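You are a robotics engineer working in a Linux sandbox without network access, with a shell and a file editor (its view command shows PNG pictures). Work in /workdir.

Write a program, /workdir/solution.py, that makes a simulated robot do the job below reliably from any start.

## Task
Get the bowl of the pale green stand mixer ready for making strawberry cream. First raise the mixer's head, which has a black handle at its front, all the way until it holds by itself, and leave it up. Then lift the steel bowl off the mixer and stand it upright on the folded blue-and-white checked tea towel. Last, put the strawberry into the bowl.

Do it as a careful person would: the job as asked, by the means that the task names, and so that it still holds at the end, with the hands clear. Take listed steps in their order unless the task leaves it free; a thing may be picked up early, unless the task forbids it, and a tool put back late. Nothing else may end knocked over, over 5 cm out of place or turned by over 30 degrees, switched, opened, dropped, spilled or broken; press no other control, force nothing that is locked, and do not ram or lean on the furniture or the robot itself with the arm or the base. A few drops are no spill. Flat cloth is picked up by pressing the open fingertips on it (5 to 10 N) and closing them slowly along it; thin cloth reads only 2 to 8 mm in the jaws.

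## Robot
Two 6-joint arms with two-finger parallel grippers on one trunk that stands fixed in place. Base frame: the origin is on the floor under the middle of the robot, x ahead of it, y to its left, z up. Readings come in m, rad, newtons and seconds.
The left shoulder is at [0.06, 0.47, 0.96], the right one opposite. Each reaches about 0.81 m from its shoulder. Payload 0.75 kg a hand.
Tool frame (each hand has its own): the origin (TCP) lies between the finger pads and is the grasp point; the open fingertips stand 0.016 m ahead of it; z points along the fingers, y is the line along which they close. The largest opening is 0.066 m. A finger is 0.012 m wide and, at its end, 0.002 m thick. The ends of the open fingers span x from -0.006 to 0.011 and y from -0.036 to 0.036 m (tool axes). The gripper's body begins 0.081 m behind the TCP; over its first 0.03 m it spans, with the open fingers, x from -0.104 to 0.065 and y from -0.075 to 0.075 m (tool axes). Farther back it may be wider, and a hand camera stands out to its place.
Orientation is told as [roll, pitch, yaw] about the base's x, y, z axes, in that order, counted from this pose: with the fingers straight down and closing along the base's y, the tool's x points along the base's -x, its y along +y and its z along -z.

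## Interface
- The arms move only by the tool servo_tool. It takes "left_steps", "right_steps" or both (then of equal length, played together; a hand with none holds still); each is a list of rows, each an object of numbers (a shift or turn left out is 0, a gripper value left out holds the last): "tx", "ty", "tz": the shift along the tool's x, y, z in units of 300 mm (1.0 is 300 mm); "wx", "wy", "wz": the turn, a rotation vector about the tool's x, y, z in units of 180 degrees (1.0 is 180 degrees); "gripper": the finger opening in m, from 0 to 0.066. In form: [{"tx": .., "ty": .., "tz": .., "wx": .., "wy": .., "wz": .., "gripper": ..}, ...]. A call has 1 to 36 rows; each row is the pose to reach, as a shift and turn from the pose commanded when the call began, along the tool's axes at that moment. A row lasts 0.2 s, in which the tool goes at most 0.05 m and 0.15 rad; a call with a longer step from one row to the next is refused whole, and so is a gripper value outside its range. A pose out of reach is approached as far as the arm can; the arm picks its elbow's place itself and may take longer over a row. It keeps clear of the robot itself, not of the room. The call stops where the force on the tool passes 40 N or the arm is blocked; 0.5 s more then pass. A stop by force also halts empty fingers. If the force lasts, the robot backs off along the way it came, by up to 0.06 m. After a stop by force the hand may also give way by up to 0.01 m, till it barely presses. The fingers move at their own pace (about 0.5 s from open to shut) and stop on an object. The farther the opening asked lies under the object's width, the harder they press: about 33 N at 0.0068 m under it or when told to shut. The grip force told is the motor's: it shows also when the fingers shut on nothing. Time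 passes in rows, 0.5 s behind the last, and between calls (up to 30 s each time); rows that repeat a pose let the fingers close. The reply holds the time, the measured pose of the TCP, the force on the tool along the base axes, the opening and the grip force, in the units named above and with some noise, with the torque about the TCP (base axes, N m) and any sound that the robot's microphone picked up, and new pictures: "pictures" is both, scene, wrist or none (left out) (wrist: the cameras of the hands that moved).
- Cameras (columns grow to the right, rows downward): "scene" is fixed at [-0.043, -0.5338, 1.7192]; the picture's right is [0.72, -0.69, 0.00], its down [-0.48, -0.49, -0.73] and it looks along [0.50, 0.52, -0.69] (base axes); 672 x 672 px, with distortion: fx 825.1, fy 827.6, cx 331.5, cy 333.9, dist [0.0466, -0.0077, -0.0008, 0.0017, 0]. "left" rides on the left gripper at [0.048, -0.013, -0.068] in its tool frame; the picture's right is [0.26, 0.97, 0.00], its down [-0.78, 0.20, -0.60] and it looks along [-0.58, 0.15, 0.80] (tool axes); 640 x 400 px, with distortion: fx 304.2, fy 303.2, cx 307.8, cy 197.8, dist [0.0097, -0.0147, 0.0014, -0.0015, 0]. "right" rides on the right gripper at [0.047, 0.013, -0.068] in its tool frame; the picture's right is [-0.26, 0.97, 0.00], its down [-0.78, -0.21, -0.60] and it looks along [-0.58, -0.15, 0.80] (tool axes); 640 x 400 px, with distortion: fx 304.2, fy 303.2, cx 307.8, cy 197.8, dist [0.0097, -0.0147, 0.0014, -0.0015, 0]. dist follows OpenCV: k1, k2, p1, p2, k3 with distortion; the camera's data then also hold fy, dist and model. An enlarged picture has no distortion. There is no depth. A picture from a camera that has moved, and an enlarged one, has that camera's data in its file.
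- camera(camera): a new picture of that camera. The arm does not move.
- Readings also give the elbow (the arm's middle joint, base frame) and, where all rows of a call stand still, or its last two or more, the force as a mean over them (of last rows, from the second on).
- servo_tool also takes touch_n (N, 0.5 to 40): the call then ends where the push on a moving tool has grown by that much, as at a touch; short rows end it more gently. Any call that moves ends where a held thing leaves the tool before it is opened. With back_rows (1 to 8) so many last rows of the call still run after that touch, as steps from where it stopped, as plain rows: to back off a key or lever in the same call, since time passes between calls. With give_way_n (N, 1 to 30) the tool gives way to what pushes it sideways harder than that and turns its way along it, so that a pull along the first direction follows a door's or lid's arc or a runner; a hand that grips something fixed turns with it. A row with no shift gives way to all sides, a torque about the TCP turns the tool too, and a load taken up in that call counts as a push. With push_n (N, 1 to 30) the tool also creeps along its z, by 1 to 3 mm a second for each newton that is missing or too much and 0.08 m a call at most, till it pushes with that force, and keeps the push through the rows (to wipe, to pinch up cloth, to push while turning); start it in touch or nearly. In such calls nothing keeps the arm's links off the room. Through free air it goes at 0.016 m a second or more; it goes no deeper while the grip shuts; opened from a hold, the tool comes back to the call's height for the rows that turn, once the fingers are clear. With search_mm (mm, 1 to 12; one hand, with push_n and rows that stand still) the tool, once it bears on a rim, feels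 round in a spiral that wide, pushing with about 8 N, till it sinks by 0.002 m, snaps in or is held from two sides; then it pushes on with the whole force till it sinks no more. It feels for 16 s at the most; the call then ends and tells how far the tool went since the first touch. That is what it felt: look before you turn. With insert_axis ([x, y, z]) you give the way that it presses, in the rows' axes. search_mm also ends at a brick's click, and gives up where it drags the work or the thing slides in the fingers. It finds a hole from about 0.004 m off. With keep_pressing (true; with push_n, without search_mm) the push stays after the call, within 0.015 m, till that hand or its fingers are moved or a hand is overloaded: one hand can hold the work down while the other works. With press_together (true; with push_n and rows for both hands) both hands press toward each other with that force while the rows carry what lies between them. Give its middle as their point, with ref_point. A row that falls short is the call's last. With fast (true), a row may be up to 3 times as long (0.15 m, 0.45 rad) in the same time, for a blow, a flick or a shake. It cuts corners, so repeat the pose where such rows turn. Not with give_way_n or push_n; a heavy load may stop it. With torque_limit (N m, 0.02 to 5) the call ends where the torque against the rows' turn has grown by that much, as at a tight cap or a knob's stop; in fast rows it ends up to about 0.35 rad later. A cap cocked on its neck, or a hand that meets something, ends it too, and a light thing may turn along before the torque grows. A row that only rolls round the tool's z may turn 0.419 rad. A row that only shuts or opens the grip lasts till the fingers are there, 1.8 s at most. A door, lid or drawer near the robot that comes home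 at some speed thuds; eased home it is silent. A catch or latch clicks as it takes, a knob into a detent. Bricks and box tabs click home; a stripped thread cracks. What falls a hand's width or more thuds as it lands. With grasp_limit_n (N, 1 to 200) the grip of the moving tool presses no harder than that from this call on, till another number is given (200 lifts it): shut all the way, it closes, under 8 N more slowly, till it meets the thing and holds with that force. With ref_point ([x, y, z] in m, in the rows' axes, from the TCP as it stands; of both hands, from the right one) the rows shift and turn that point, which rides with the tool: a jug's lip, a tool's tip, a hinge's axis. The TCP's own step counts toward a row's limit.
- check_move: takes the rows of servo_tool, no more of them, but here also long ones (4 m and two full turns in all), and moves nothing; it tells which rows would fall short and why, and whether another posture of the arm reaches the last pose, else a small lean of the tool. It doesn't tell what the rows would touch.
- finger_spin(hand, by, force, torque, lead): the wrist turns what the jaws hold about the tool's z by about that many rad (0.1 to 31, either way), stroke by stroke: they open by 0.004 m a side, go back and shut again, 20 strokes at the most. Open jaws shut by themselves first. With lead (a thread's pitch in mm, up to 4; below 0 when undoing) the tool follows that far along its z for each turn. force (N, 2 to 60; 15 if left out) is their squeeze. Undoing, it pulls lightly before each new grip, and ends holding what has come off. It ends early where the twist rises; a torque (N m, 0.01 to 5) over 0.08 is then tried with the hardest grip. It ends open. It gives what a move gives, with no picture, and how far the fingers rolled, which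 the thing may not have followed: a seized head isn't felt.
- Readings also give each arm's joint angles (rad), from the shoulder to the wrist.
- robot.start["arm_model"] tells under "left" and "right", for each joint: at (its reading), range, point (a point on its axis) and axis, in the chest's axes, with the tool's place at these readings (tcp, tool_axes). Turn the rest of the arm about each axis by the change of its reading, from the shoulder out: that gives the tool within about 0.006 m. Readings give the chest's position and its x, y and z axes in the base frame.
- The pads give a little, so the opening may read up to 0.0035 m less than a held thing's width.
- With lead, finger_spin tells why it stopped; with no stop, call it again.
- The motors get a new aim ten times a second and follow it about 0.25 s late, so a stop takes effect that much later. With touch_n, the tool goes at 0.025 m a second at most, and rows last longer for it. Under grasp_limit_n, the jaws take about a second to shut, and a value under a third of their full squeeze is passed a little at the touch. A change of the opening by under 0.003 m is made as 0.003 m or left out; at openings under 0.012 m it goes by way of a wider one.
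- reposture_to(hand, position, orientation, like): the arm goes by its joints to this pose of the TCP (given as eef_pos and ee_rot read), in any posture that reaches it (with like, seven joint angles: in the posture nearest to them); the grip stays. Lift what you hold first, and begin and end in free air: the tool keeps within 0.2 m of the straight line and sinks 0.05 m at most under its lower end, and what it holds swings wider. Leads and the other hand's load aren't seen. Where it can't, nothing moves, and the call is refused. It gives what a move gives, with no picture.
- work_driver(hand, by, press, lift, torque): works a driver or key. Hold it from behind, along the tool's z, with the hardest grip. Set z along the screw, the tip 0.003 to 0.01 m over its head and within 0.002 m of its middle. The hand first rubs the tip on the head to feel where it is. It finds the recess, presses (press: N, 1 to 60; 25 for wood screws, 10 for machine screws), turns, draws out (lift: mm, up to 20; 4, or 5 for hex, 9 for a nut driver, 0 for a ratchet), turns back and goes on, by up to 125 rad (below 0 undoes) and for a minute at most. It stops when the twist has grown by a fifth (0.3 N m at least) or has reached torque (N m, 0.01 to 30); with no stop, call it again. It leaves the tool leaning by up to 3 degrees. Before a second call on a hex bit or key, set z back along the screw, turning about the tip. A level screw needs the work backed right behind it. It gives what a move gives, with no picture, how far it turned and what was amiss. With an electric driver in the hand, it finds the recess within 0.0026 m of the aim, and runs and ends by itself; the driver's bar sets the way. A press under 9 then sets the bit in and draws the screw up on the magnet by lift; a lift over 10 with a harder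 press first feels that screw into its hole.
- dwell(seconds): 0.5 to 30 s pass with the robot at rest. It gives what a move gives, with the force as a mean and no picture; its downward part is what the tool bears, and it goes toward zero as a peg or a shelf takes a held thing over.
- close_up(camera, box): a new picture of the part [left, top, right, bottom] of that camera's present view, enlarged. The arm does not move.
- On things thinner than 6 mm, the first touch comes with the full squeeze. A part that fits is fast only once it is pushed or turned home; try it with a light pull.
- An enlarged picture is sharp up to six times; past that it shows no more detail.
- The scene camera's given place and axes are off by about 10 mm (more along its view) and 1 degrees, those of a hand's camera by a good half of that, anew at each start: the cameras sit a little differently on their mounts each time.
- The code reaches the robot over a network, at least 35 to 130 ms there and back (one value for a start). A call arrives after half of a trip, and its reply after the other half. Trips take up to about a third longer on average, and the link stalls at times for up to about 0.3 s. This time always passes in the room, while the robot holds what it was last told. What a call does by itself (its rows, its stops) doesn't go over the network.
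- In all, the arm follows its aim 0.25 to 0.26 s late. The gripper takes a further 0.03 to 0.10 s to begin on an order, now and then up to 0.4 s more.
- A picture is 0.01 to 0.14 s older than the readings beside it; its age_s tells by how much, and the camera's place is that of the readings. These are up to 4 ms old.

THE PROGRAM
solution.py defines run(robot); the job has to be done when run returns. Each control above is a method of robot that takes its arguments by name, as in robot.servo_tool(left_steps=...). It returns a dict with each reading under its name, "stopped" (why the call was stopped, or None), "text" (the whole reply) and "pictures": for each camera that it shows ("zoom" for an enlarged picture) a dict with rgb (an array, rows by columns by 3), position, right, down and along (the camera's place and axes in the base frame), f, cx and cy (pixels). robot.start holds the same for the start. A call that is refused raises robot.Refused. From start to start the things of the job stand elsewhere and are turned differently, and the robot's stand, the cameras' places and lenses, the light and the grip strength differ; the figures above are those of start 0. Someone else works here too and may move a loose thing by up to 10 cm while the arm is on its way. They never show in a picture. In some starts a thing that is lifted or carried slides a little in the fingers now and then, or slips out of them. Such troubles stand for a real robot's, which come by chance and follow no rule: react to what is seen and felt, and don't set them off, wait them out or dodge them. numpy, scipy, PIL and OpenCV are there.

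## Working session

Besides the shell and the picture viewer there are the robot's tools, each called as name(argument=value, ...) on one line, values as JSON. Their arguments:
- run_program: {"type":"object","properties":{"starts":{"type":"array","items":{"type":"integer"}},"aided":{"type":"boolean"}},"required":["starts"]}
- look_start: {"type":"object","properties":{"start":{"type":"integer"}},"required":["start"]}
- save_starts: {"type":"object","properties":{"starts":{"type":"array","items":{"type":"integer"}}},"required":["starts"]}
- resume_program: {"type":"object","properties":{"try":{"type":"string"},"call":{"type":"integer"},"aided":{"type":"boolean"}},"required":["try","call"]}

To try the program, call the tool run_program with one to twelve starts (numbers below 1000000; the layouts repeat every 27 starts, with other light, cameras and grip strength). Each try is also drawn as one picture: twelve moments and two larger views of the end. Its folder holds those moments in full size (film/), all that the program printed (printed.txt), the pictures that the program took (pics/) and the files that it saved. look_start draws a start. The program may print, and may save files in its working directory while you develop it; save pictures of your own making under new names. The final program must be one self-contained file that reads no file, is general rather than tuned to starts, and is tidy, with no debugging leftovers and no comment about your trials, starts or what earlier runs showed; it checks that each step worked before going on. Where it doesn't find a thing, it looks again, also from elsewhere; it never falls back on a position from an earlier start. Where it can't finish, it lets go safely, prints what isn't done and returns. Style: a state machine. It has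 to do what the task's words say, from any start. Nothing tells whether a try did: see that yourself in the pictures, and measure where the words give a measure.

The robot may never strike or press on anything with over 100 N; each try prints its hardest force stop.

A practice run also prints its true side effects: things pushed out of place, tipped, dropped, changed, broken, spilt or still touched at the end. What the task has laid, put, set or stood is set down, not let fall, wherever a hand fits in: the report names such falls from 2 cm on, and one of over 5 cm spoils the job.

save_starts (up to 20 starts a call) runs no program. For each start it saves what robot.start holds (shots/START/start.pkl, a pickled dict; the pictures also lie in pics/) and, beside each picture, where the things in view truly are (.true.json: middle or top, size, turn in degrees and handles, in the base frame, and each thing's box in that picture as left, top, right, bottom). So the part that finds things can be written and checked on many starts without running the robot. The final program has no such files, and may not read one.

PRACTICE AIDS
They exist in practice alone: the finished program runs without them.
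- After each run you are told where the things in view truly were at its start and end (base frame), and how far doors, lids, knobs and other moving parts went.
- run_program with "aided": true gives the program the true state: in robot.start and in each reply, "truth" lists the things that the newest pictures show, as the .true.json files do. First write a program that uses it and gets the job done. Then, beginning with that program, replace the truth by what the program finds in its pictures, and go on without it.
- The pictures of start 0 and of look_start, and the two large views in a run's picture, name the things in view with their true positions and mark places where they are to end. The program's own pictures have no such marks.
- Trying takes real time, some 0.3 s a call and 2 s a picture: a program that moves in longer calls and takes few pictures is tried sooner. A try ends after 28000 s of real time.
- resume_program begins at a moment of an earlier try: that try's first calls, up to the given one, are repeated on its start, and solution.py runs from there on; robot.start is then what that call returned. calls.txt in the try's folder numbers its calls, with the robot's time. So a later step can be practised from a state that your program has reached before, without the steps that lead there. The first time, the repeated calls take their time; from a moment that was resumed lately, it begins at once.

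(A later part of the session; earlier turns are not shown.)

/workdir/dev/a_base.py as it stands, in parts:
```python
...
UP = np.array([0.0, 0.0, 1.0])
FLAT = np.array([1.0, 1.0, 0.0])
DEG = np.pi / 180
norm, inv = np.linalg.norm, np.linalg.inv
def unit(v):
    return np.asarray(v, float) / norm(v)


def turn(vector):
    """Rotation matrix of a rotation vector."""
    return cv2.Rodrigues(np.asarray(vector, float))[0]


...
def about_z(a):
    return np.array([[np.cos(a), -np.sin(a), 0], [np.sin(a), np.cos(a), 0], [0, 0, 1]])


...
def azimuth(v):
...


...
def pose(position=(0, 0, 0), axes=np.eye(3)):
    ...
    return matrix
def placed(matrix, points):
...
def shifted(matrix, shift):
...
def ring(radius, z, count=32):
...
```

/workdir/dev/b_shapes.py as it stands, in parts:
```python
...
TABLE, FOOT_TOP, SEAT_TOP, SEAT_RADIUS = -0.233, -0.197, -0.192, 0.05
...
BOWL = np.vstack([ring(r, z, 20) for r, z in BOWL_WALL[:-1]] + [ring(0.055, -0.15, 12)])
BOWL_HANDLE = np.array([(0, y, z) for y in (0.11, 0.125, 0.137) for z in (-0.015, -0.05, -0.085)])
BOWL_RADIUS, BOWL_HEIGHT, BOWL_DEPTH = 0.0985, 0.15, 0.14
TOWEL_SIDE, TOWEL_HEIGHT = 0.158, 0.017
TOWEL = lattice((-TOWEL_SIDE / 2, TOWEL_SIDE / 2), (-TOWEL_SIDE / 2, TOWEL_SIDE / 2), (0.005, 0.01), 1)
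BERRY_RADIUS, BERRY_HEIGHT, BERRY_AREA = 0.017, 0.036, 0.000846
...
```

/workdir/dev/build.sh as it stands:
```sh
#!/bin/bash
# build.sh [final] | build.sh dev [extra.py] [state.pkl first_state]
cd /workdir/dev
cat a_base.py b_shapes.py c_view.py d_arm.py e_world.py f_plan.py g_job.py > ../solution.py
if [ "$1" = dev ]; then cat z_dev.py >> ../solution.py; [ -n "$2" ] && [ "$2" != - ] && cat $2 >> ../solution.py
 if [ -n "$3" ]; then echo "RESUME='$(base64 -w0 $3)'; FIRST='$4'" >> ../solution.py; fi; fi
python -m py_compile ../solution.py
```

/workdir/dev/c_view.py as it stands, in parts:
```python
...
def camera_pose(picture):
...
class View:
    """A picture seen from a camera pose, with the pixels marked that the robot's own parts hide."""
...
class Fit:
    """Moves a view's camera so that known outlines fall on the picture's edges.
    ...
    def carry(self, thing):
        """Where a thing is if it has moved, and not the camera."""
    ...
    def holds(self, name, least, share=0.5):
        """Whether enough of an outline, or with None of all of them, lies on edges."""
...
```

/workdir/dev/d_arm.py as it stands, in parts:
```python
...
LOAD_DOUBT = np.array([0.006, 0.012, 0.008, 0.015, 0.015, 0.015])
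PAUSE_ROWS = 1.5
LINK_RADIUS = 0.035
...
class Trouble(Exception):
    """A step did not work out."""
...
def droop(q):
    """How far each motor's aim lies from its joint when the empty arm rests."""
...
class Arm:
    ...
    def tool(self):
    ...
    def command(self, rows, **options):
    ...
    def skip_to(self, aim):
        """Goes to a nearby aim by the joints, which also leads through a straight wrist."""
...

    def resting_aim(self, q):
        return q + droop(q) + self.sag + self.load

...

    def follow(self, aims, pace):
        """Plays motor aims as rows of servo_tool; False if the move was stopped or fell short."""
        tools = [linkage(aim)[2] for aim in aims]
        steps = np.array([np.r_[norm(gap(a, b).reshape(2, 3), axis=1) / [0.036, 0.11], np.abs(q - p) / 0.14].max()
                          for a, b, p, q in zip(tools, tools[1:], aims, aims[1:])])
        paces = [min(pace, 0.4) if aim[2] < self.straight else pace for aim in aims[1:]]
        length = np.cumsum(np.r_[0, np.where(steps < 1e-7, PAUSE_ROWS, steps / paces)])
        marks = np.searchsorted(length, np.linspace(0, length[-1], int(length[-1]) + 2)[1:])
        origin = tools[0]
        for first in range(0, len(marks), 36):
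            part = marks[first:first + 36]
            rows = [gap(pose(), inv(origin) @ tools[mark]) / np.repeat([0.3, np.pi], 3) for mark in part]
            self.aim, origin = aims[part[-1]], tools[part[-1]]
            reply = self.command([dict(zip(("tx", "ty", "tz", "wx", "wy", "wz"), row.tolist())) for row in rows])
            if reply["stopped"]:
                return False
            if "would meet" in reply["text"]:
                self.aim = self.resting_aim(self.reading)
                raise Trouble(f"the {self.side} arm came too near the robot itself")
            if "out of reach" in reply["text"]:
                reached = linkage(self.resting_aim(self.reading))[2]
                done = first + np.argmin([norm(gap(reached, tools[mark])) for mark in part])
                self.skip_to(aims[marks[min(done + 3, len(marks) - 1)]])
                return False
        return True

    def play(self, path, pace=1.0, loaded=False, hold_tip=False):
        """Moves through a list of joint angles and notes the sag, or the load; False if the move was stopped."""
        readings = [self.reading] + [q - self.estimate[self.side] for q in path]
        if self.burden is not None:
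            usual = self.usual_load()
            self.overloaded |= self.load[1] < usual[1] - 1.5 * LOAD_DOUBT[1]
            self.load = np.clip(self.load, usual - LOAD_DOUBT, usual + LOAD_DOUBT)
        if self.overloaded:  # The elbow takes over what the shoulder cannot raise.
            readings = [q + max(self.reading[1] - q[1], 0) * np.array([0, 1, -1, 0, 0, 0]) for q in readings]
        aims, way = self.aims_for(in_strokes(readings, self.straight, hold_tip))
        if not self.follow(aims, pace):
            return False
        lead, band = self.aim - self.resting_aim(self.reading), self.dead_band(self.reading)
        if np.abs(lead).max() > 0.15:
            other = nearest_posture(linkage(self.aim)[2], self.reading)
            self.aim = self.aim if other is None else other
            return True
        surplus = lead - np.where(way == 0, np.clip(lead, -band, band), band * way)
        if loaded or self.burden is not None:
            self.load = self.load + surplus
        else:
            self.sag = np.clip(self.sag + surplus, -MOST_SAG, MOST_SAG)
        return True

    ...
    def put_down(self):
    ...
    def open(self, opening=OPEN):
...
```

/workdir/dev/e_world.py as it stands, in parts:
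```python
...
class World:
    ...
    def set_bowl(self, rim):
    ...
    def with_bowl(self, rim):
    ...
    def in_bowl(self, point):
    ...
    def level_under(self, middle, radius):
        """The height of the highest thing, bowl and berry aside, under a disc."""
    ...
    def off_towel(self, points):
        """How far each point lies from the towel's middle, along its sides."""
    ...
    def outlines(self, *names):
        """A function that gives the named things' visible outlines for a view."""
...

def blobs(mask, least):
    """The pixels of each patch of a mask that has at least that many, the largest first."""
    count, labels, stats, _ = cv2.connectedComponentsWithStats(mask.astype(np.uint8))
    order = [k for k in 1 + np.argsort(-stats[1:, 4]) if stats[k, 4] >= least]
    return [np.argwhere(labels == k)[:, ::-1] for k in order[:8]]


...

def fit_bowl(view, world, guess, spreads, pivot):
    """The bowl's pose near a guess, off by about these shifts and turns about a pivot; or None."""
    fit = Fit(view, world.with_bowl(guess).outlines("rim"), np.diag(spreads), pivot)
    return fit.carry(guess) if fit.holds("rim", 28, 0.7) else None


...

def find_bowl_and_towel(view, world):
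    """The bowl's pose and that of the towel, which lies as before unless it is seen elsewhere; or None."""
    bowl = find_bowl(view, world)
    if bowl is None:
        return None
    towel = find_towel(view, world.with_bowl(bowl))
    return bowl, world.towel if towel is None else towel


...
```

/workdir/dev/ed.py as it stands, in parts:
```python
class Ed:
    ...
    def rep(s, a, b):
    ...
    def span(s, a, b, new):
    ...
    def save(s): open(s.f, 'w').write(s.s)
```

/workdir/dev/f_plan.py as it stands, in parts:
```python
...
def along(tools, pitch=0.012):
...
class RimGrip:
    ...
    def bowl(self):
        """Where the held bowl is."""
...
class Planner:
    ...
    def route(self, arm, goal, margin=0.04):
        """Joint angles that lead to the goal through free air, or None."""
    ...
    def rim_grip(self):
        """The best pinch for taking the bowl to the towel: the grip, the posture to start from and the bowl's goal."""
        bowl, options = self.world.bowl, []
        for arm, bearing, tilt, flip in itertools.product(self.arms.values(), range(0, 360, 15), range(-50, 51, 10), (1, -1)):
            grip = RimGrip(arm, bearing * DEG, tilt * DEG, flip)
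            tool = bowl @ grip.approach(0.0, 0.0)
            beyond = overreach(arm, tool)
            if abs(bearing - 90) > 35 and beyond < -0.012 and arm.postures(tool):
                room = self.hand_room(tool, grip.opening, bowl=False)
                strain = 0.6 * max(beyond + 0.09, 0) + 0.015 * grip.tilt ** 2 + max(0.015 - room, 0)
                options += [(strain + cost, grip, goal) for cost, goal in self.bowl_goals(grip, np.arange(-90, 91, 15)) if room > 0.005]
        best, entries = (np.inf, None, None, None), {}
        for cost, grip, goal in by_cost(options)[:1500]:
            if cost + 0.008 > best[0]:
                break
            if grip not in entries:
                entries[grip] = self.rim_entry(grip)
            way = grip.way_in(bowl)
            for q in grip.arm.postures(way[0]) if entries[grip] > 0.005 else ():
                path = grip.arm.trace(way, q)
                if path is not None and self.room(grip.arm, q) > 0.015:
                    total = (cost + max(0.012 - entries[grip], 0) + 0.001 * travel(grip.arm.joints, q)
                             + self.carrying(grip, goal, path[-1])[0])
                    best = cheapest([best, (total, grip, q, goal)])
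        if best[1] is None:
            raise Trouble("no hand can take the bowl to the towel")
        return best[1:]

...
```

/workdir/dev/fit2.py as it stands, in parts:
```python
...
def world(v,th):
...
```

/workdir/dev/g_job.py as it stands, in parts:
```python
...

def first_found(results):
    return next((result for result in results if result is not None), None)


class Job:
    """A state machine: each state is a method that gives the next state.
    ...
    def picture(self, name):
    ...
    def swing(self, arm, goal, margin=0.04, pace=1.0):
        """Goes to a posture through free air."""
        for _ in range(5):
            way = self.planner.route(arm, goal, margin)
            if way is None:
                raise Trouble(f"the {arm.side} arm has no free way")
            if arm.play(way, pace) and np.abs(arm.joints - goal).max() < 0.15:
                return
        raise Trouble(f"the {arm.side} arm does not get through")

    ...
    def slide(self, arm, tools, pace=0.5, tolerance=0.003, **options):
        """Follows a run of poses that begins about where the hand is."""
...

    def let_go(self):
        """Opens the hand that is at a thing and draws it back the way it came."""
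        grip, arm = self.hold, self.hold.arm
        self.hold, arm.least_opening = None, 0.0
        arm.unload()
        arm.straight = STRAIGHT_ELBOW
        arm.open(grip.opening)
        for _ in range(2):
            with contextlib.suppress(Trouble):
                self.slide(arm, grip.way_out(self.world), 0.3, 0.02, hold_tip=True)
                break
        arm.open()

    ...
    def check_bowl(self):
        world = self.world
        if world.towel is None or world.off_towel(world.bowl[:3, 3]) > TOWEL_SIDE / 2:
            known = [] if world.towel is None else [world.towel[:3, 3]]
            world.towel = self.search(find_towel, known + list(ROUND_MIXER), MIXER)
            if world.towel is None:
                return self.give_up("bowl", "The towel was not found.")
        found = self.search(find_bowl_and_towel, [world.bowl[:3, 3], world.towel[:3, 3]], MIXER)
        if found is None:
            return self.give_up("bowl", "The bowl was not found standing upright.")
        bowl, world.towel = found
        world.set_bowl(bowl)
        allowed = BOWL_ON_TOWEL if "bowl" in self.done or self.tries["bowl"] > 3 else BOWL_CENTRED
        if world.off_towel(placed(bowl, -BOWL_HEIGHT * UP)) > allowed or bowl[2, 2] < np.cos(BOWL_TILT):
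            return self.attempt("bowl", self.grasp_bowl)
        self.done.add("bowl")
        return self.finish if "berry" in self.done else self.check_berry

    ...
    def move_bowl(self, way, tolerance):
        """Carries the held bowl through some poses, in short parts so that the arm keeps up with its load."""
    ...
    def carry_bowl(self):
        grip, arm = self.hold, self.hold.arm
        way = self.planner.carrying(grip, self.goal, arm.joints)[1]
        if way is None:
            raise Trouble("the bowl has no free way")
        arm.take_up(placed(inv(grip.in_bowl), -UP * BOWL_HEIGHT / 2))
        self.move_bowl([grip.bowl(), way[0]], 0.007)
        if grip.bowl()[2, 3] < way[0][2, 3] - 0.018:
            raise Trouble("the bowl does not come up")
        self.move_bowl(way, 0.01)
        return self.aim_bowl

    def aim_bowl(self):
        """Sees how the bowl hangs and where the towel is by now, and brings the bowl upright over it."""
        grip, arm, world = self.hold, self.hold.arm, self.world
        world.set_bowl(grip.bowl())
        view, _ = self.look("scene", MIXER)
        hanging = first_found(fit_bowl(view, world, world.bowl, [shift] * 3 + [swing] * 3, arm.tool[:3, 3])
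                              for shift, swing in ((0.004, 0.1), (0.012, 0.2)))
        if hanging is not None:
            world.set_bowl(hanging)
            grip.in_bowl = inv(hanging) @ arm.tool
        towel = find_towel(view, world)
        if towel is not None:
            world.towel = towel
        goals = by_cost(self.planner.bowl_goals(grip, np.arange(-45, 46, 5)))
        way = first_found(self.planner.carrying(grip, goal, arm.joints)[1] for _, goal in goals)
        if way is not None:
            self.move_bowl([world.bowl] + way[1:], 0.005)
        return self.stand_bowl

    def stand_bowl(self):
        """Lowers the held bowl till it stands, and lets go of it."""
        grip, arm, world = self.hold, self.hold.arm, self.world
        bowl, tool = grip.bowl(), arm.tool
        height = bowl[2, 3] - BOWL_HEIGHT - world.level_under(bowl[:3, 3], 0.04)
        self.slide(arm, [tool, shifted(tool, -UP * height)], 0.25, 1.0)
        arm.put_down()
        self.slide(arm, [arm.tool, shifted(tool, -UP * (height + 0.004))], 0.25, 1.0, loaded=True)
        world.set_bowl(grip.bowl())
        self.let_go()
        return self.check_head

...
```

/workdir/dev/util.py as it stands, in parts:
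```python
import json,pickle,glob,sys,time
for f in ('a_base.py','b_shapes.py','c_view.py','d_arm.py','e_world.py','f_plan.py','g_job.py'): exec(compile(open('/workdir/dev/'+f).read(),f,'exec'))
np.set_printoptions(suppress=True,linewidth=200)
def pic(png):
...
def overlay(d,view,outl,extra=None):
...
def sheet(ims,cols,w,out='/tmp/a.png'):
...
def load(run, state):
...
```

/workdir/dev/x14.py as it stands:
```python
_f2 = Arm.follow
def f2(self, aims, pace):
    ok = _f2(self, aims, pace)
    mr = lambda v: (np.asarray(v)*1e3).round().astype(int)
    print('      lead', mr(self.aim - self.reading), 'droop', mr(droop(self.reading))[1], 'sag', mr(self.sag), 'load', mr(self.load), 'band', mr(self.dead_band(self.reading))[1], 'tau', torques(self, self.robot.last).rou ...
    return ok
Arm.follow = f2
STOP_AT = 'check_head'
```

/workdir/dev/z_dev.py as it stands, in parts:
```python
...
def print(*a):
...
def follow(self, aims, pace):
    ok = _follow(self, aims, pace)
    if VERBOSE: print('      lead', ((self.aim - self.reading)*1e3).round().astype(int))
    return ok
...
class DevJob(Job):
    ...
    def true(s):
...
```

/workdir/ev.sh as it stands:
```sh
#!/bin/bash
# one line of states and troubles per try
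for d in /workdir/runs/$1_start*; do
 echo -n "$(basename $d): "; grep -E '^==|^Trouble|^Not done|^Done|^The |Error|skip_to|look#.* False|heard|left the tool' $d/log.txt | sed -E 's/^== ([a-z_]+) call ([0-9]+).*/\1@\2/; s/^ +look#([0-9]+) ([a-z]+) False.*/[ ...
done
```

View /tmp/a.png

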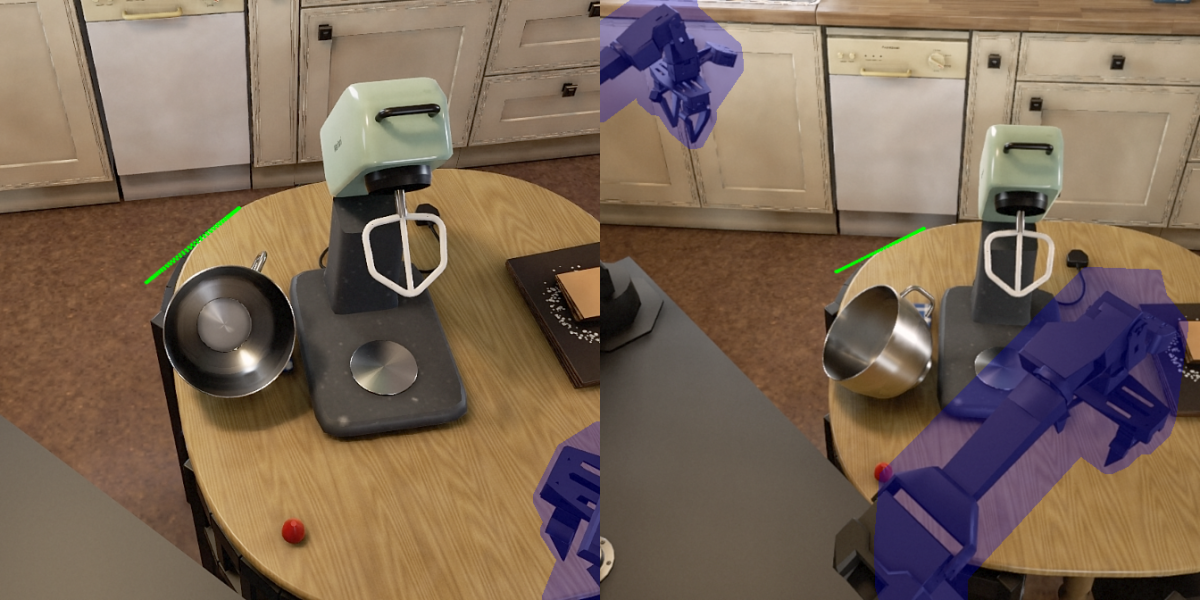

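```bash
cd /workdir/dev; cat ed.py; python - <<'E'
from ed import Ed
e=Ed('d_arm.py')
e.rep('''    def follow(self, aims, pace):
        """Plays motor aims as rows of servo_tool; False if the move was stopped or fell short."""
''','''    def follow(self, aims, pace, floor=None):
        """Plays motor aims as rows of servo_tool; False if the move was stopped or fell short.

        With a floor it goes row by row, and counts the last aim as reached once the hand has sunk that low.
        """
''')
e.rep('''        origin = tools[0]
        for first in range(0, len(marks), 36):
            part = marks[first:first + 36]
''','''        origin, count = tools[0], 36 if floor is None else 1
        for first in range(0, len(marks), count):
            part = marks[first:first + count]
''')
e.rep('''                self.skip_to(aims[marks[min(done + 3, len(marks) - 1)]])
                return False
''','''                self.skip_to(aims[marks[min(done + 3, len(marks) - 1)]])
                return False
            if floor is not None and self.tool[2, 3] < floor:
                self.aim = aims[-1]
                break
''')
e.rep('def play(self, path, pace=1.0, loaded=False, hold_tip=False):','def play(self, path, pace=1.0, loaded=False, hold_tip=False, floor=None):')
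e.rep('if not self.follow(aims, pace):','if not self.follow(aims, pace, floor):')
e.rep('''    def resting_aim(self, q):''','''    def renew_aim(self):
        """In free air: starts afresh from the joints if the motors' aim cannot be where it is reckoned to be."""
        if np.abs(self.aim - self.reading - droop(self.reading)).max() > LOST_AIM:
            self.sag = np.zeros(6)
            self.skip_to(self.resting_aim(self.reading))

    def resting_aim(self, q):''')
e.rep('PAUSE_ROWS = 1.5','LOST_AIM, PAUSE_ROWS = 0.075, 1.5')
e.save()
e=Ed('g_job.py')
e.rep('''        for _ in range(5):
            way = self.planner.route(arm, goal, margin)''','''        for _ in range(5):
            arm.renew_aim()
            way = self.planner.route(arm, goal, margin)''')
e.rep('self.move_bowl([world.bowl] + way[1:], 0.005)','self.move_bowl([world.bowl] + way[1:], 0.02)')
e.span('''        height = bowl[2, 3] - BOWL_HEIGHT''','''        world.set_bowl(grip.bowl())
        self.let_go()
        return self.check_head

    # States: the strawberry''','''        standing = shifted(tool, UP * (world.level_under(bowl[:3, 3], 0.04) + BOWL_HEIGHT - bowl[2, 3]))
        self.slide(arm, [tool, standing], 0.18, 1.0, floor=standing[2, 3] - 0.002)
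        arm.put_down()
        self.slide(arm, [arm.tool, shifted(standing, -0.004 * UP)], 0.18, 1.0, loaded=True, floor=standing[2, 3] - 0.007)
''')
e.save()
E
sed -n '/def stand_bowl/,/States: the straw/p' g_job.py
```

```text
class Ed:
    def __init__(s, f): s.f = f; s.s = open(f).read()
    def rep(s, a, b):
        assert s.s.count(a) == 1, (s.s.count(a), a)
        s.s = s.s.replace(a, b); return s
    def span(s, a, b, new):
        i = s.s.index(a); j = s.s.index(b, i + 1) if b else len(s.s)
        s.s = s.s[:i] + new + s.s[j:]; return s
    def save(s): open(s.f, 'w').write(s.s)
    def stand_bowl(self):
        """Lowers the held bowl till it stands, and lets go of it."""
        grip, arm, world = self.hold, self.hold.arm, self.world
        bowl, tool = grip.bowl(), arm.tool
        standing = shifted(tool, UP * (world.level_under(bowl[:3, 3], 0.04) + BOWL_HEIGHT - bowl[2, 3]))
        self.slide(arm, [tool, standing], 0.18, 1.0, floor=standing[2, 3] - 0.002)
        arm.put_down()
        self.slide(arm, [arm.tool, shifted(standing, -0.004 * UP)], 0.18, 1.0, loaded=True, floor=standing[2, 3] - 0.007)
        world.set_bowl(grip.bowl())
        self.let_go()
        return self.check_head

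    # States: the strawberry
```

```bash
cd /workdir/dev; python - <<'E'
from ed import Ed
e=Ed('g_job.py')
e.span('''        bowl, tool = grip.bowl(), arm.tool
        standing =''','''        world.set_bowl(grip.bowl())
        self.let_go()
        return self.check_head

    # States: the strawberry''','''        bowl = grip.bowl()
        standing = world.level_under(bowl[:3, 3], 0.04) + BOWL_HEIGHT + arm.tool[2, 3] - bowl[2, 3]
        self.lower(arm, standing)
        arm.put_down()
        self.lower(arm, standing - 0.004)
''')
e.rep('''    def let_go(self):''','''    def lower(self, arm, height):
        """Sinks a laden hand to a height and hardly further, since pressing on the rim would tip the bowl."""
        low = shifted(arm.tool, UP * min(height - arm.tool[2, 3], -0.003))
        self.slide(arm, [arm.tool, low], 0.18, 1.0, loaded=True, floor=low[2, 3] - 0.003)

    def let_go(self):''')
e.rep('''        hanging = first_found(fit_bowl(view, world, world.bowl, [shift] * 3 + [swing] * 3, arm.tool[:3, 3])
''','''        hanging = first_found(fit_bowl(view, world, [world.bowl], [shift] * 3 + [swing] * 3, grip.in_bowl[:3, 3])
''')
e.rep('''world.off_towel(world.bowl[:3, 3]) > TOWEL_SIDE / 2:''','''world.off_towel(placed(world.bowl, BOWL_MIDDLE)) > TOWEL_SIDE:''')
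e.rep('''placed(bowl, -BOWL_HEIGHT * UP)''','''placed(bowl, BOWL_FOOT)''')
e.rep('''placed(inv(grip.in_bowl), -UP * BOWL_HEIGHT / 2)''','''placed(inv(grip.in_bowl), BOWL_MIDDLE)''')
e.rep('''"The bowl was not found standing upright."''','''"The bowl was not found."''')
e.save()
e=Ed('b_shapes.py')
e.rep('''BOWL_RADIUS, BOWL_HEIGHT, BOWL_DEPTH = 0.0985, 0.15, 0.14
''','''BOWL_RADIUS, BOWL_HEIGHT, BOWL_DEPTH = 0.0985, 0.15, 0.14
BOWL_MIDDLE, BOWL_FOOT, TIPPED = -UP * BOWL_HEIGHT / 2, -UP * BOWL_HEIGHT, 44 * DEG
''')
e.save()
e=Ed('e_world.py')
e.span('def fit_bowl(','def find_bowl_and_towel','''def fit_bowl(view, world, guesses, spreads, pivot, least=28):
    """The bowl's pose near one of some guesses, off by about these shifts and turns about a point of it; or None."""
    fits = [Fit(view, world.with_bowl(guess).outlines("rim"), np.diag(spreads), placed(guess, pivot))
            for guess in guesses]
    fit, guess = max(zip(fits, guesses), key=lambda option: option[0].found["rim"])
    return fit.carry(guess) if fit.holds("rim", least, 0.7) else None


def find_bowl(view, world):
    """The bowl's pose, about where it was last known or on the towel: upright, on its side or leaning; or None."""
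    yaw = about_z(azimuth(world.bowl[:3, 0]))
    feet = [foot * FLAT + UP * world.level_under(foot, 0.03) for foot in (placed(world.bowl, BOWL_FOOT), world.towel[:3, 3])]
    upright = [pose(foot - BOWL_FOOT, yaw) for foot in feet]

    def standing(shift, tilt, least):
        spreads = [shift, shift, shift / 6, tilt, tilt, 0.001]
        return first_found(fit_bowl(view, world, [guess], spreads, BOWL_FOOT, least) for guess in upright)

    def resting(rim, axis):
        """The bowl on its side on the table, its rim above a point and its axis toward a direction."""
        axes = turn(TIPPED * unit(np.cross(UP, axis))) @ yaw
        return pose(rim * FLAT + UP * (TABLE + TOWEL_HEIGHT / 2 - (BOWL @ axes[2]).min()), axes)

    def finds():
        yield standing(0.012, 0.024, 28)
        yield standing(0.04, 0.08, 28)
        guesses = [resting(foot + way, way) for foot in feet for way in ring(0.12, 0, 8)]
        bowl = fit_bowl(view, world, guesses, [0.04, 0.04, 0.01, 0.1, 0.1, 0.2], BOWL_MIDDLE, 55)
        if bowl is not None:
            yield fit_bowl(view, world, [resting(bowl[:3, 3], bowl[:3, 2])], [0.015] * 3 + [0.05] * 3, np.zeros(3), 60)
        yield standing(0.04, 0.25, 45)

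    return first_found(finds())


''')
e.rep('''def blobs(mask, least):''','''def first_found(results):
    return next((result for result in results if result is not None), None)


def blobs(mask, least):''')
e.save()
e=Ed('g_job.py')
e.rep('''def first_found(results):
    return next((result for result in results if result is not None), None)


''','')
e.save()
e=Ed('f_plan.py')
e.rep('if abs(bearing - 90) > 35 and','if abs(bearing - 90) > 35 + 40 * norm(bowl[:2, 2]) and')
e.save()
E
cat > t14.py <<'E'
from util import *
ims=[]
for run, st, pngs in (('042_start54','081_grasp_bowl',['102_scene','105_scene','107_left','109_left','112_left']),('041_start46','079_end',['075_scene','078_scene','080_scene'])):
  for png in pngs:
    s = load(run, st); s.hold=None
    if run.startswith('042'): w0 = load(run,'077_check_head').world; s.world.set_bowl(w0.bowl)
    d = pic(f'../runs/{run}/pics/{png}.png'); world=s.world
    if 'scene' in png: view,_ = s.view('scene', d)
    else:
        view = View(d, s.estimate.base @ camera_pose(d))
    t=time.time(); r = find_bowl(view, world)
    print(png, None if r is None else ('mid', (placed(r,-UP*.075)*1e3).round(), 'tilt', round(np.arccos(r[2,2])/DEG), 'az', round(azimuth(r[:3,2])/DEG), 'low', round(placed(r,BOWL)[:,2].min()*1e3), 'handle', (placed(r,[0,.137,-.05])*1e3).round()), round(time.time()-t,2))
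    ims.append(overlay(d,view,{} if r is None else world.with_bowl(r).outlines('rim')(view)))
    if r is not None and png in ('105_scene','080_scene'):
        world.set_bowl(r); t=time.time()
        try:
            g,q,goal=s.planner.rim_grip(); print(g.arm.side, round(g.bearing/DEG), round(g.tilt/DEG), g.flip, round(g.lean/DEG), (goal[:3,3]*1e3).round(), q.round(2), time.time()-t)
        except Trouble as x: print(x)
sheet(ims,4,380)
E
python t14.py
```

```text
102_scene ('mid', array([ 130., -247., -137.]), 'tilt', 44, 'az', 2, 'low', -229, 'handle', array([ 104., -122.,  -82.])) 2.66
105_scene ('mid', array([ 137., -241., -132.]), 'tilt', 44, 'az', -4, 'low', -225, 'handle', array([ 114., -120.,  -68.])) 2.27
left 195 0 1 0 [  87. -223.  -66.] [-1.01  0.29  1.48  0.68  1.41 -1.03] 6.907757520675659
107_left None 1.77
109_left ('mid', array([ 141., -234., -119.]), 'tilt', 42, 'az', 5, 'low', -211, 'handle', array([ 112., -108.,  -69.])) 2.33
112_left None 1.35
075_scene ('mid', array([ 234., -221., -139.]), 'tilt', 44, 'az', -83, 'low', -231, 'handle', array([ 215., -142.,  -26.])) 2.13
078_scene ('mid', array([ 233., -221., -140.]), 'tilt', 44, 'az', -83, 'low', -232, 'handle', array([ 215., -142.,  -27.])) 2.09
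080_scene ('mid', array([ 234., -221., -139.]), 'tilt', 44, 'az', -83, 'low', -232, 'handle', array([ 215., -142.,  -27.])) 2.16
left 345 20 -1 0 [  76. -206.  -66.] [-1.34  0.39  1.44  0.49  1.14 -0.72] 42.86840581893921
```

View /tmp/a.png

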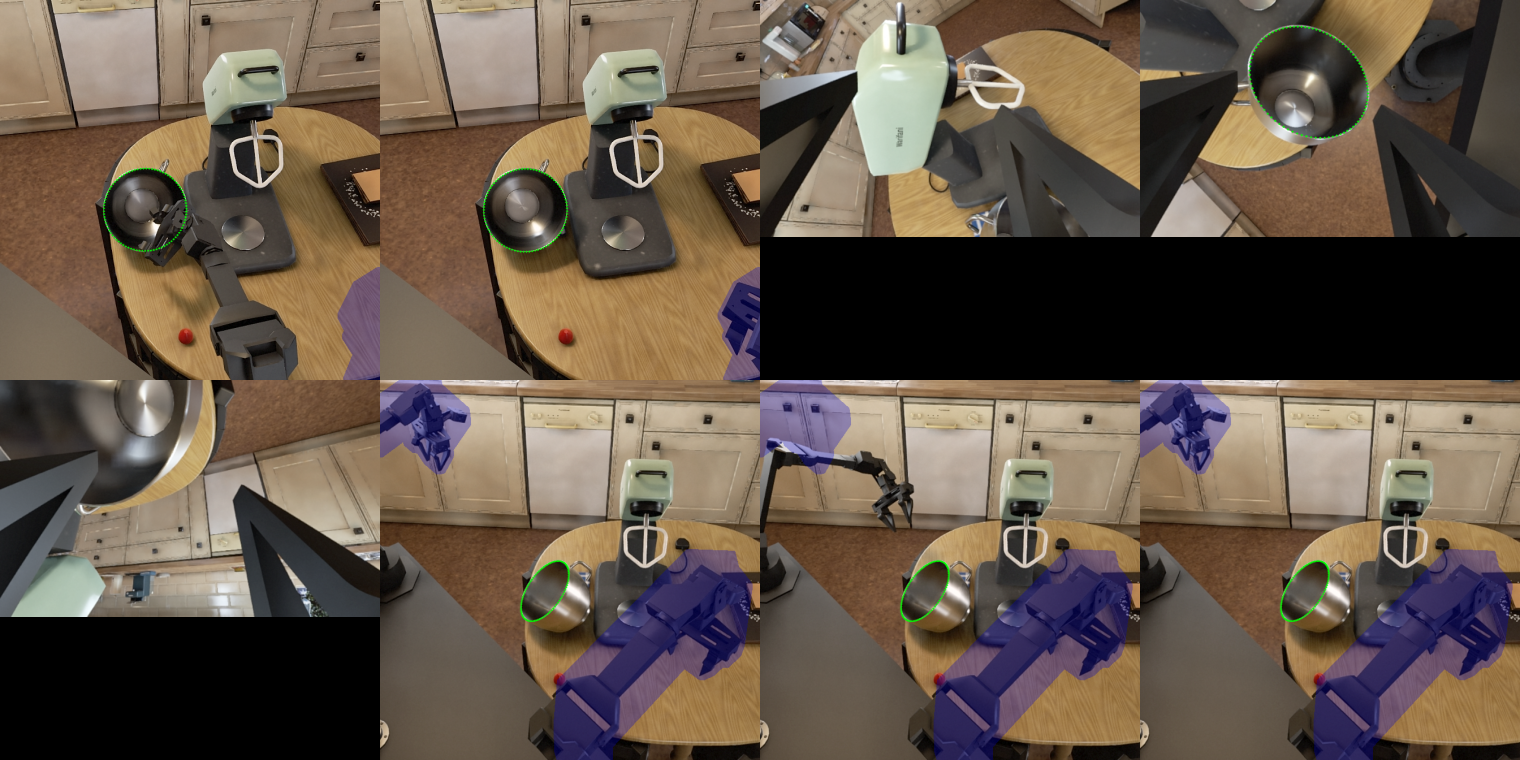

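```bash
cd /workdir/dev; cat > x13.py <<'E'
# rehearsal: the bowl is let go where its middle passes a place at the foot's edge
_mb = DevJob.move_bowl
def mb(s, way, tolerance):
    DROP_Y = -0.115 - 0.05 * (float(s.robot.start['pictures']['scene']['rgb'].sum() % 97) / 97)
    if getattr(s, 'dropped', False) or way[-1][1, 3] > DROP_Y: return _mb(s, way, tolerance)
    s.dropped = True
    fine = along(way, 0.005); k = next(i for i, b in enumerate(fine) if b[1, 3] < DROP_Y)
    _mb(s, [b for b in way if b[1, 3] > DROP_Y] + [fine[k]], 0.01)
    s.hold.arm.open(0.036); s.hold.arm.command([{'gripper': 0.0}]*3); s.picture('scene'); print('* dropped', DROP_Y, s.true())
    if s.hold.arm.opening > 0.002: s.hold.arm.open(0.036)
    raise Trouble('rehearsed slip')
DevJob.move_bowl = mb
E
./build.sh dev x13.py
```

```text
(no output)
```

run_program(starts=[57,64,65,56,55,54], aided=true)

```text
start 57: the program ran to its end; ended at 0 s after 0 calls; force stops 0; side effects: mixer head was not taken as far as it goes; picture: runs/046_start57/film.png
truly, at the start (base frame, m): stand mixer head middle [0.637, -0.056, 1.036], turned to -0.0 degrees (shut 0.0, open 50.0); mixer bowl middle [0.593, -0.126, 0.866], turned -45.0 degrees; folded tea towel middle [0.509, 0.127, 0.758], turned -45.0 degrees; hulled strawberry middle [0.39, -0.134, 0.768], turned 94.0 degrees
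truly, at the end (base frame, m): stand mixer head middle [0.637, -0.056, 1.036], turned to -0.0 degrees (shut 0.0, open 50.0); mixer bowl middle [0.593, -0.126, 0.866], turned -45.0 degrees; folded tea towel middle [0.509, 0.127, 0.758], turned -45.0 degrees; hulled strawberry middle [0.39, -0.134, 0.768], turned 94.0 degrees
truly, parts that move: stand mixer head turns from 0 (shut) to 50 (open) degrees: -0 at the start, -0 to -0 on the way, -0 at the end

start 64: the program ran to its end; ended at 0 s after 0 calls; force stops 0; side effects: mixer head was not taken as far as it goes; picture: runs/046_start64/film.png
truly, at the start (base frame, m): stand mixer head middle [0.672, -0.091, 1.036], turned to -0.0 degrees (shut 0.0, open 50.0); mixer bowl middle [0.628, -0.161, 0.866], turned -45.0 degrees; folded tea towel middle [0.544, 0.092, 0.758], turned -45.0 degrees; hulled strawberry middle [0.402, -0.169, 0.768], turned 46.0 degrees
truly, at the end (base frame, m): stand mixer head middle [0.672, -0.091, 1.036], turned to -0.0 degrees (shut 0.0, open 50.0); mixer bowl middle [0.628, -0.161, 0.866], turned -45.0 degrees; folded tea towel middle [0.544, 0.092, 0.758], turned -45.0 degrees; hulled strawberry middle [0.402, -0.169, 0.768], turned 46.0 degrees
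truly, parts that move: stand mixer head turns from 0 (shut) to 50 (open) degrees: -0 at the start, -0 to -0 on the way, -0 at the end

start 65: the program ran to its end; ended at 0 s after 0 calls; force stops 0; side effects: mixer head was not taken as far as it goes; picture: runs/046_start65/film.png
truly, at the start (base frame, m): stand mixer head middle [0.708, -0.056, 1.036], turned to -0.0 degrees (shut 0.0, open 50.0); mixer bowl middle [0.663, -0.126, 0.866], turned -45.0 degrees; folded tea towel middle [0.58, 0.127, 0.758], turned -45.0 degrees; hulled strawberry middle [0.421, -0.133, 0.768], turned -112.0 degrees
truly, at the end (base frame, m): stand mixer head middle [0.708, -0.056, 1.036], turned to -0.0 degrees (shut 0.0, open 50.0); mixer bowl middle [0.663, -0.126, 0.866], turned -45.0 degrees; folded tea towel middle [0.58, 0.127, 0.758], turned -45.0 degrees; hulled strawberry middle [0.421, -0.133, 0.768], turned -112.0 degrees
truly, parts that move: stand mixer head turns from 0 (shut) to 50 (open) degrees: -0 at the start, -0 to -0 on the way, -0 at the end

start 56: the program ran to its end; ended at 0 s after 0 calls; force stops 0; side effects: mixer head was not taken as far as it goes; picture: runs/046_start56/film.png
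truly, at the start (base frame, m): stand mixer head middle [0.637, -0.127, 1.036], turned to -0.0 degrees (shut 0.0, open 50.0); mixer bowl middle [0.593, -0.197, 0.866], turned -45.0 degrees; folded tea towel middle [0.509, 0.057, 0.758], turned -45.0 degrees; hulled strawberry middle [0.381, -0.081, 0.768], turned 86.0 degrees
truly, at the end (base frame, m): stand mixer head middle [0.637, -0.127, 1.036], turned to -0.0 degrees (shut 0.0, open 50.0); mixer bowl middle [0.593, -0.197, 0.866], turned -45.0 degrees; folded tea towel middle [0.509, 0.057, 0.758], turned -45.0 degrees; hulled strawberry middle [0.381, -0.081, 0.768], turned 86.0 degrees
truly, parts that move: stand mixer head turns from 0 (shut) to 50 (open) degrees: -0 at the start, -0 to -0 on the way, -0 at the end

start 55: the program ran to its end; ended at 0 s after 0 calls; force stops 0; side effects: mixer head was not taken as far as it goes; picture: runs/046_start55/film.png
truly, at the start (base frame, m): stand mixer head middle [0.64, 0.261, 1.036], turned to -0.0 degrees (shut 0.0, open 50.0); mixer bowl middle [0.658, 0.18, 0.866], turned 0.0 degrees; folded tea towel middle [0.42, 0.3, 0.758], turned 0.0 degrees; hulled strawberry middle [0.474, -0.026, 0.768], turned -145.0 degrees
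truly, at the end (base frame, m): stand mixer head middle [0.64, 0.261, 1.036], turned to -0.0 degrees (shut 0.0, open 50.0); mixer bowl middle [0.658, 0.18, 0.866], turned 0.0 degrees; folded tea towel middle [0.42, 0.3, 0.758], turned 0.0 degrees; hulled strawberry middle [0.474, -0.026, 0.768], turned -145.0 degrees
truly, parts that move: stand mixer head turns from 0 (shut) to 50 (open) degrees: -0 at the start, -0 to -0 on the way, -0 at the end

start 54: the program ran to its end; ended at 0 s after 0 calls; force stops 0; side effects: mixer head was not taken as far as it goes; picture: runs/046_start54/film.png
truly, at the start (base frame, m): stand mixer head middle [0.672, -0.02, 1.036], turned to -0.0 degrees (shut 0.0, open 50.0); mixer bowl middle [0.628, -0.091, 0.866], turned -45.0 degrees; folded tea towel middle [0.544, 0.163, 0.758], turned -45.0 degrees; hulled strawberry middle [0.311, -0.115, 0.768], turned -101.0 degrees
truly, at the end (base frame, m): stand mixer head middle [0.672, -0.02, 1.036], turned to -0.0 degrees (shut 0.0, open 50.0); mixer bowl middle [0.628, -0.091, 0.866], turned -45.0 degrees; folded tea towel middle [0.544, 0.163, 0.758], turned -45.0 degrees; hulled strawberry middle [0.311, -0.115, 0.768], turned -101.0 degrees
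truly, parts that move: stand mixer head turns from 0 (shut) to 50 (open) degrees: -0 at the start, -0 to -0 on the way, -0 at the end
```

```bash
cd /workdir; tail -8 runs/046_start57/log.txt
```

```text
  File "solution.py", line 1574, in swing
    if arm.play(way, pace) and np.abs(arm.joints - goal).max() < 0.15:
       ~~~~~~~~^^^^^^^^^^^
  File "solution.py", line 666, in play
    if not self.follow(aims, pace, floor):
           ~~~~~~~~~~~^^^^^^^^^^^^^^^^^^^
TypeError: follow() takes 3 positional arguments but 4 were given
```

```bash
cd /workdir/dev; sed -i 's/^def follow(self, aims, pace):/def follow(self, aims, pace, floor=None):/; s/ok = _follow(self, aims, pace)/ok = _follow(self, aims, pace, floor)/' z_dev.py; sed -i 's/def f2(self, aims, pace):/def f2(self, aims, pace, floor=None):/; s/_f2(self, aims, pace)/_f2(self, aims, pace, floor)/' x14.py; ./build.sh dev x13.py
```

```text
(no output)
```

run_program(starts=[57,64,65,56,55,54], aided=true)

```text
start 57: the program ran to its end; ended at 311 s after 118 calls; force stops 0; side effects: none; picture: runs/047_start57/film.png
truly, at the start (base frame, m): stand mixer head middle [0.637, -0.056, 1.036], turned to -0.0 degrees (shut 0.0, open 50.0); mixer bowl middle [0.593, -0.126, 0.866], turned -45.0 degrees; folded tea towel middle [0.509, 0.127, 0.758], turned -45.0 degrees; hulled strawberry middle [0.39, -0.134, 0.768], turned 94.0 degrees
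truly, at the end (base frame, m): stand mixer head middle [0.697, 0.004, 1.111], turned to 49.7 degrees (shut 0.0, open 50.0); mixer bowl middle [0.531, 0.134, 0.842], turned -24.0 degrees; folded tea towel middle [0.509, 0.127, 0.758], turned -45.0 degrees; hulled strawberry middle [0.536, 0.123, 0.791], turned 122.0 degrees
truly, parts that move: stand mixer head turns from 0 (shut) to 50 (open) degrees: -0 at the start, -0 to 49.7 on the way, 49.7 at the end; stand mixer beater turns from 0 (shut) to 180 (open) degrees: 0 at the start, 0 to 0 on the way, 0 at the end

start 64: the program ran to its end; ended at 582 s after 177 calls; force stops 0; side effects: none; picture: runs/047_start64/film.png
truly, at the start (base frame, m): stand mixer head middle [0.672, -0.091, 1.036], turned to -0.0 degrees (shut 0.0, open 50.0); mixer bowl middle [0.628, -0.161, 0.866], turned -45.0 degrees; folded tea towel middle [0.544, 0.092, 0.758], turned -45.0 degrees; hulled strawberry middle [0.402, -0.169, 0.768], turned 46.0 degrees
truly, at the end (base frame, m): stand mixer head middle [0.732, -0.032, 1.111], turned to 49.4 degrees (shut 0.0, open 50.0); mixer bowl middle [0.563, 0.061, 0.842], turned -38.0 degrees; folded tea towel middle [0.545, 0.092, 0.758], turned -45.0 degrees; hulled strawberry middle [0.571, 0.069, 0.791], turned 82.0 degrees
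truly, parts that move: stand mixer head turns from 0 (shut) to 50 (open) degrees: -0 at the start, -0 to 49.4 on the way, 49.4 at the end; stand mixer beater turns from 0 (shut) to 180 (open) degrees: 0 at the start, 0 to 0 on the way, 0 at the end; stand mixer speed dial turns from 0 (shut) to 120 (open) degrees: 0 at the start, 0 to 0 on the way, 0 at the end

start 65: the program ran to its end; ended at 670 s after 267 calls; force stops 18, the hardest at 40 N; side effects: none; picture: runs/047_start65/film.png
truly, at the start (base frame, m): stand mixer head middle [0.708, -0.056, 1.036], turned to -0.0 degrees (shut 0.0, open 50.0); mixer bowl middle [0.663, -0.126, 0.866], turned -45.0 degrees; folded tea towel middle [0.58, 0.127, 0.758], turned -45.0 degrees; hulled strawberry middle [0.421, -0.133, 0.768], turned -112.0 degrees
truly, at the end (base frame, m): stand mixer head middle [0.765, 0.002, 1.11], turned to 48.3 degrees (shut 0.0, open 50.0); mixer bowl middle [0.605, 0.128, 0.842], turned 54.0 degrees; folded tea towel middle [0.582, 0.131, 0.758], turned -43.0 degrees; hulled strawberry middle [0.421, -0.133, 0.768], turned -112.0 degrees
truly, parts that move: stand mixer head turns from 0 (shut) to 50 (open) degrees: -0 at the start, -0 to 48.3 on the way, 48.3 at the end; stand mixer beater turns from 0 (shut) to 180 (open) degrees: 0 at the start, 0 to 0.1 on the way, 0.1 at the end

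start 56: the program ran to its end; ended at 155 s after 68 calls; force stops 1, the hardest at 40 N; side effects: none; picture: runs/047_start56/film.png
truly, at the start (base frame, m): stand mixer head middle [0.637, -0.127, 1.036], turned to -0.0 degrees (shut 0.0, open 50.0); mixer bowl middle [0.593, -0.197, 0.866], turned -45.0 degrees; folded tea towel middle [0.509, 0.057, 0.758], turned -45.0 degrees; hulled strawberry middle [0.381, -0.081, 0.768], turned 86.0 degrees
truly, at the end (base frame, m): stand mixer head middle [0.696, -0.068, 1.111], turned to 48.9 degrees (shut 0.0, open 50.0); mixer bowl middle [0.592, -0.198, 0.866], turned -46.0 degrees; folded tea towel middle [0.509, 0.057, 0.758], turned -45.0 degrees; hulled strawberry middle [0.381, -0.081, 0.768], turned 86.0 degrees; stand mixer middle [0.629, -0.134, 0.862], turned -45.0 degrees; stand mixer beater middle [0.576, -0.188, 1.07], turned to 0.0 degrees (shut 0.0, open 180.0); dining table middle [0.706, -0.214, 0.375], turned -42.0 degrees; stand mixer cord middle [0.824, -0.038, 0.757]
truly, parts that move: stand mixer head turns from 0 (shut) to 50 (open) degrees: -0 at the start, -0 to 50 on the way, 48.9 at the end; stand mixer beater turns from 0 (shut) to 180 (open) degrees: 0 at the start, 0 to 0 on the way, 0 at the end

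start 55: the program ran to its end; ended at 337 s after 131 calls; force stops 2, the hardest at 40 N; side effects: none; picture: runs/047_start55/film.png
truly, at the start (base frame, m): stand mixer head middle [0.64, 0.261, 1.036], turned to -0.0 degrees (shut 0.0, open 50.0); mixer bowl middle [0.658, 0.18, 0.866], turned 0.0 degrees; folded tea towel middle [0.42, 0.3, 0.758], turned 0.0 degrees; hulled strawberry middle [0.474, -0.026, 0.768], turned -145.0 degrees
truly, at the end (base frame, m): stand mixer head middle [0.64, 0.346, 1.112], turned to 50.0 degrees (shut 0.0, open 50.0); mixer bowl middle [0.429, 0.297, 0.842], turned -17.0 degrees; folded tea towel middle [0.419, 0.303, 0.758], turned -1.0 degrees; hulled strawberry middle [0.421, 0.317, 0.791], turned -66.0 degrees; stand mixer speed dial middle [0.713, 0.396, 1.056], turned to 0.0 degrees (shut 0.0, open 120.0)
truly, parts that move: stand mixer head turns from 0 (shut) to 50 (open) degrees: -0 at the start, -0 to 50 on the way, 50 at the end; stand mixer beater turns from 0 (shut) to 180 (open) degrees: 0 at the start, 0 to 0 on the way, 0 at the end; stand mixer speed dial turns from 0 (shut) to 120 (open) degrees: 0 at the start, 0 to 0 on the way, 0 at the end

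start 54: the program ran to its end; ended at 288 s after 92 calls; force stops 0; side effects: none; picture: runs/047_start54/film.png
truly, at the start (base frame, m): stand mixer head middle [0.672, -0.02, 1.036], turned to -0.0 degrees (shut 0.0, open 50.0); mixer bowl middle [0.628, -0.091, 0.866], turned -45.0 degrees; folded tea towel middle [0.544, 0.163, 0.758], turned -45.0 degrees; hulled strawberry middle [0.311, -0.115, 0.768], turned -101.0 degrees
truly, at the end (base frame, m): stand mixer head middle [0.732, 0.039, 1.111], turned to 49.6 degrees (shut 0.0, open 50.0); mixer bowl middle [0.628, -0.091, 0.866], turned -45.0 degrees; folded tea towel middle [0.544, 0.163, 0.758], turned -45.0 degrees; hulled strawberry middle [0.311, -0.115, 0.768], turned -101.0 degrees
truly, parts that move: stand mixer head turns from 0 (shut) to 50 (open) degrees: -0 at the start, -0 to 49.6 on the way, 49.6 at the end; stand mixer beater turns from 0 (shut) to 180 (open) degrees: 0 at the start, 0 to 0.1 on the way, 0.1 at the end; stand mixer speed dial turns from 0 (shut) to 120 (open) degrees: 0 at the start, 0 to 0 on the way, 0 at the end
```

```bash
cd /workdir; ./ev.sh 047 900
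```

```text
047_start54: grasp_handle@0 grasp_bowl@45 [no fit left#50] [no fit left#52] [no fit left#54] [no fit left#58] Trouble: the bowl's rim is not where it was. recover@58 grasp_bowl@60 [no fit left#62] Trouble: the bowl's rim is not where it was. recover@62 grasp_bowl@64 [no fit left#66] Trouble: the bowl's rim is not where it was. recover@66 grasp_bowl@69 [no fit left#71] Trouble: the bowl's rim is not where it was. recover@71 grasp_bowl@74 [no fit left#76] Trouble: the bowl's rim is not where it was. recover@76 grasp_bowl@79 [no fit left#82] Trouble: the bowl's rim is not where it was. recover@82 grasp_bowl@85 [no fit left#87] Trouble: the bowl's rim is not where it was. recover@87 Not done: standing the bowl on the towel; putting the strawberry into the bowl. 

047_start55: grasp_handle@0 [#36 'stopped in row 5: the held thing left the tool'] Trouble: the left hand lost its hold. recover@36 grasp_bowl@44 carry_bowl@51 Trouble: rehearsed slip. recover@59 [no fit scene#64] grasp_bowl@65 [no fit left#67] Trouble: the bowl's rim is not where it was. recover@67 [no fit scene#68] grasp_bowl@69 carry_bowl@79 grasp_berry@101 [no fit left#103] carry_berry@114 Done. 

047_start56: grasp_handle@0 grasp_bowl@36 carry_bowl@44 Trouble: the right arm cannot follow its way. recover@44 Trouble: the right arm cannot follow its way. recover@44 [no fit scene#48] grasp_bowl@50 Trouble: the right arm has no free way. recover@50 grasp_bowl@53 Trouble: the right arm has no free way. recover@53 grasp_bowl@56 Trouble: the right arm has no free way. recover@56 grasp_bowl@59 Trouble: the right arm has no free way. recover@59 grasp_bowl@62 Trouble: the right arm has no free way. recover@62 grasp_bowl@65 Trouble: the right arm has no free way. recover@65 Not done: standing the bowl on the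 towel; putting the strawberry into the bowl. 

047_start57: grasp_handle@0 grasp_bowl@35 carry_bowl@41 Trouble: rehearsed slip. recover@47 [no fit scene#52] grasp_bowl@56 carry_bowl@62 grasp_berry@92 [no fit left#98] carry_berry@104 Done. 

047_start64: grasp_handle@0 grasp_bowl@35 carry_bowl@41 Trouble: rehearsed slip. recover@47 [no fit scene#52] [no fit right#60] grasp_bowl@60 [no fit left#67] [no fit left#69] [no fit left#72] [no fit left#74] Trouble: the bowl's rim is not where it was. recover@74 [no fit scene#75] [no fit right#85] [no fit right#87] grasp_bowl@87 [no fit left#90] Trouble: the bowl's rim is not where it was. recover@90 [no fit scene#91] grasp_bowl@93 [no fit left#95] Trouble: the bowl's rim is not where it was. recover@95 grasp_bowl@97 carry_bowl@103 [no fit scene#125] grasp_berry@127 [no fit right#131] carry_berry@137 grasp_berry@145 [no fit left#148] carry_berry@153 Done. 

047_start65: grasp_handle@0 grasp_handle@47 grasp_bowl@71 carry_bowl@77 Trouble: the right arm was stopped. recover@85 [no fit scene#99] grasp_bowl@104 carry_bowl@112 Trouble: rehearsed slip. recover@128 [no fit scene#133] grasp_bowl@134 [no fit left#141] [no fit left#144] [no fit left#148] [no fit left#151] Trouble: the bowl's rim is not where it was. recover@151 [no fit scene#152] grasp_bowl@153 carry_bowl@159 [no fit scene#180] grasp_berry@182 [no fit left#184] Trouble: the left arm cannot follow its way. recover@188 grasp_berry@194 [no fit left#196] Trouble: the left arm cannot follow its way. recover@199 grasp_berry@205 [no fit left#207] Trouble: the left arm cannot follow its way. recover@213 grasp_berry@220 [no fit left#222] Trouble: the left arm cannot follow its way. recover@225 grasp_berry@231 [no fit left#233] Trouble: the left arm cannot follow its way. recover@236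 grasp_berry@242 [no fit
```

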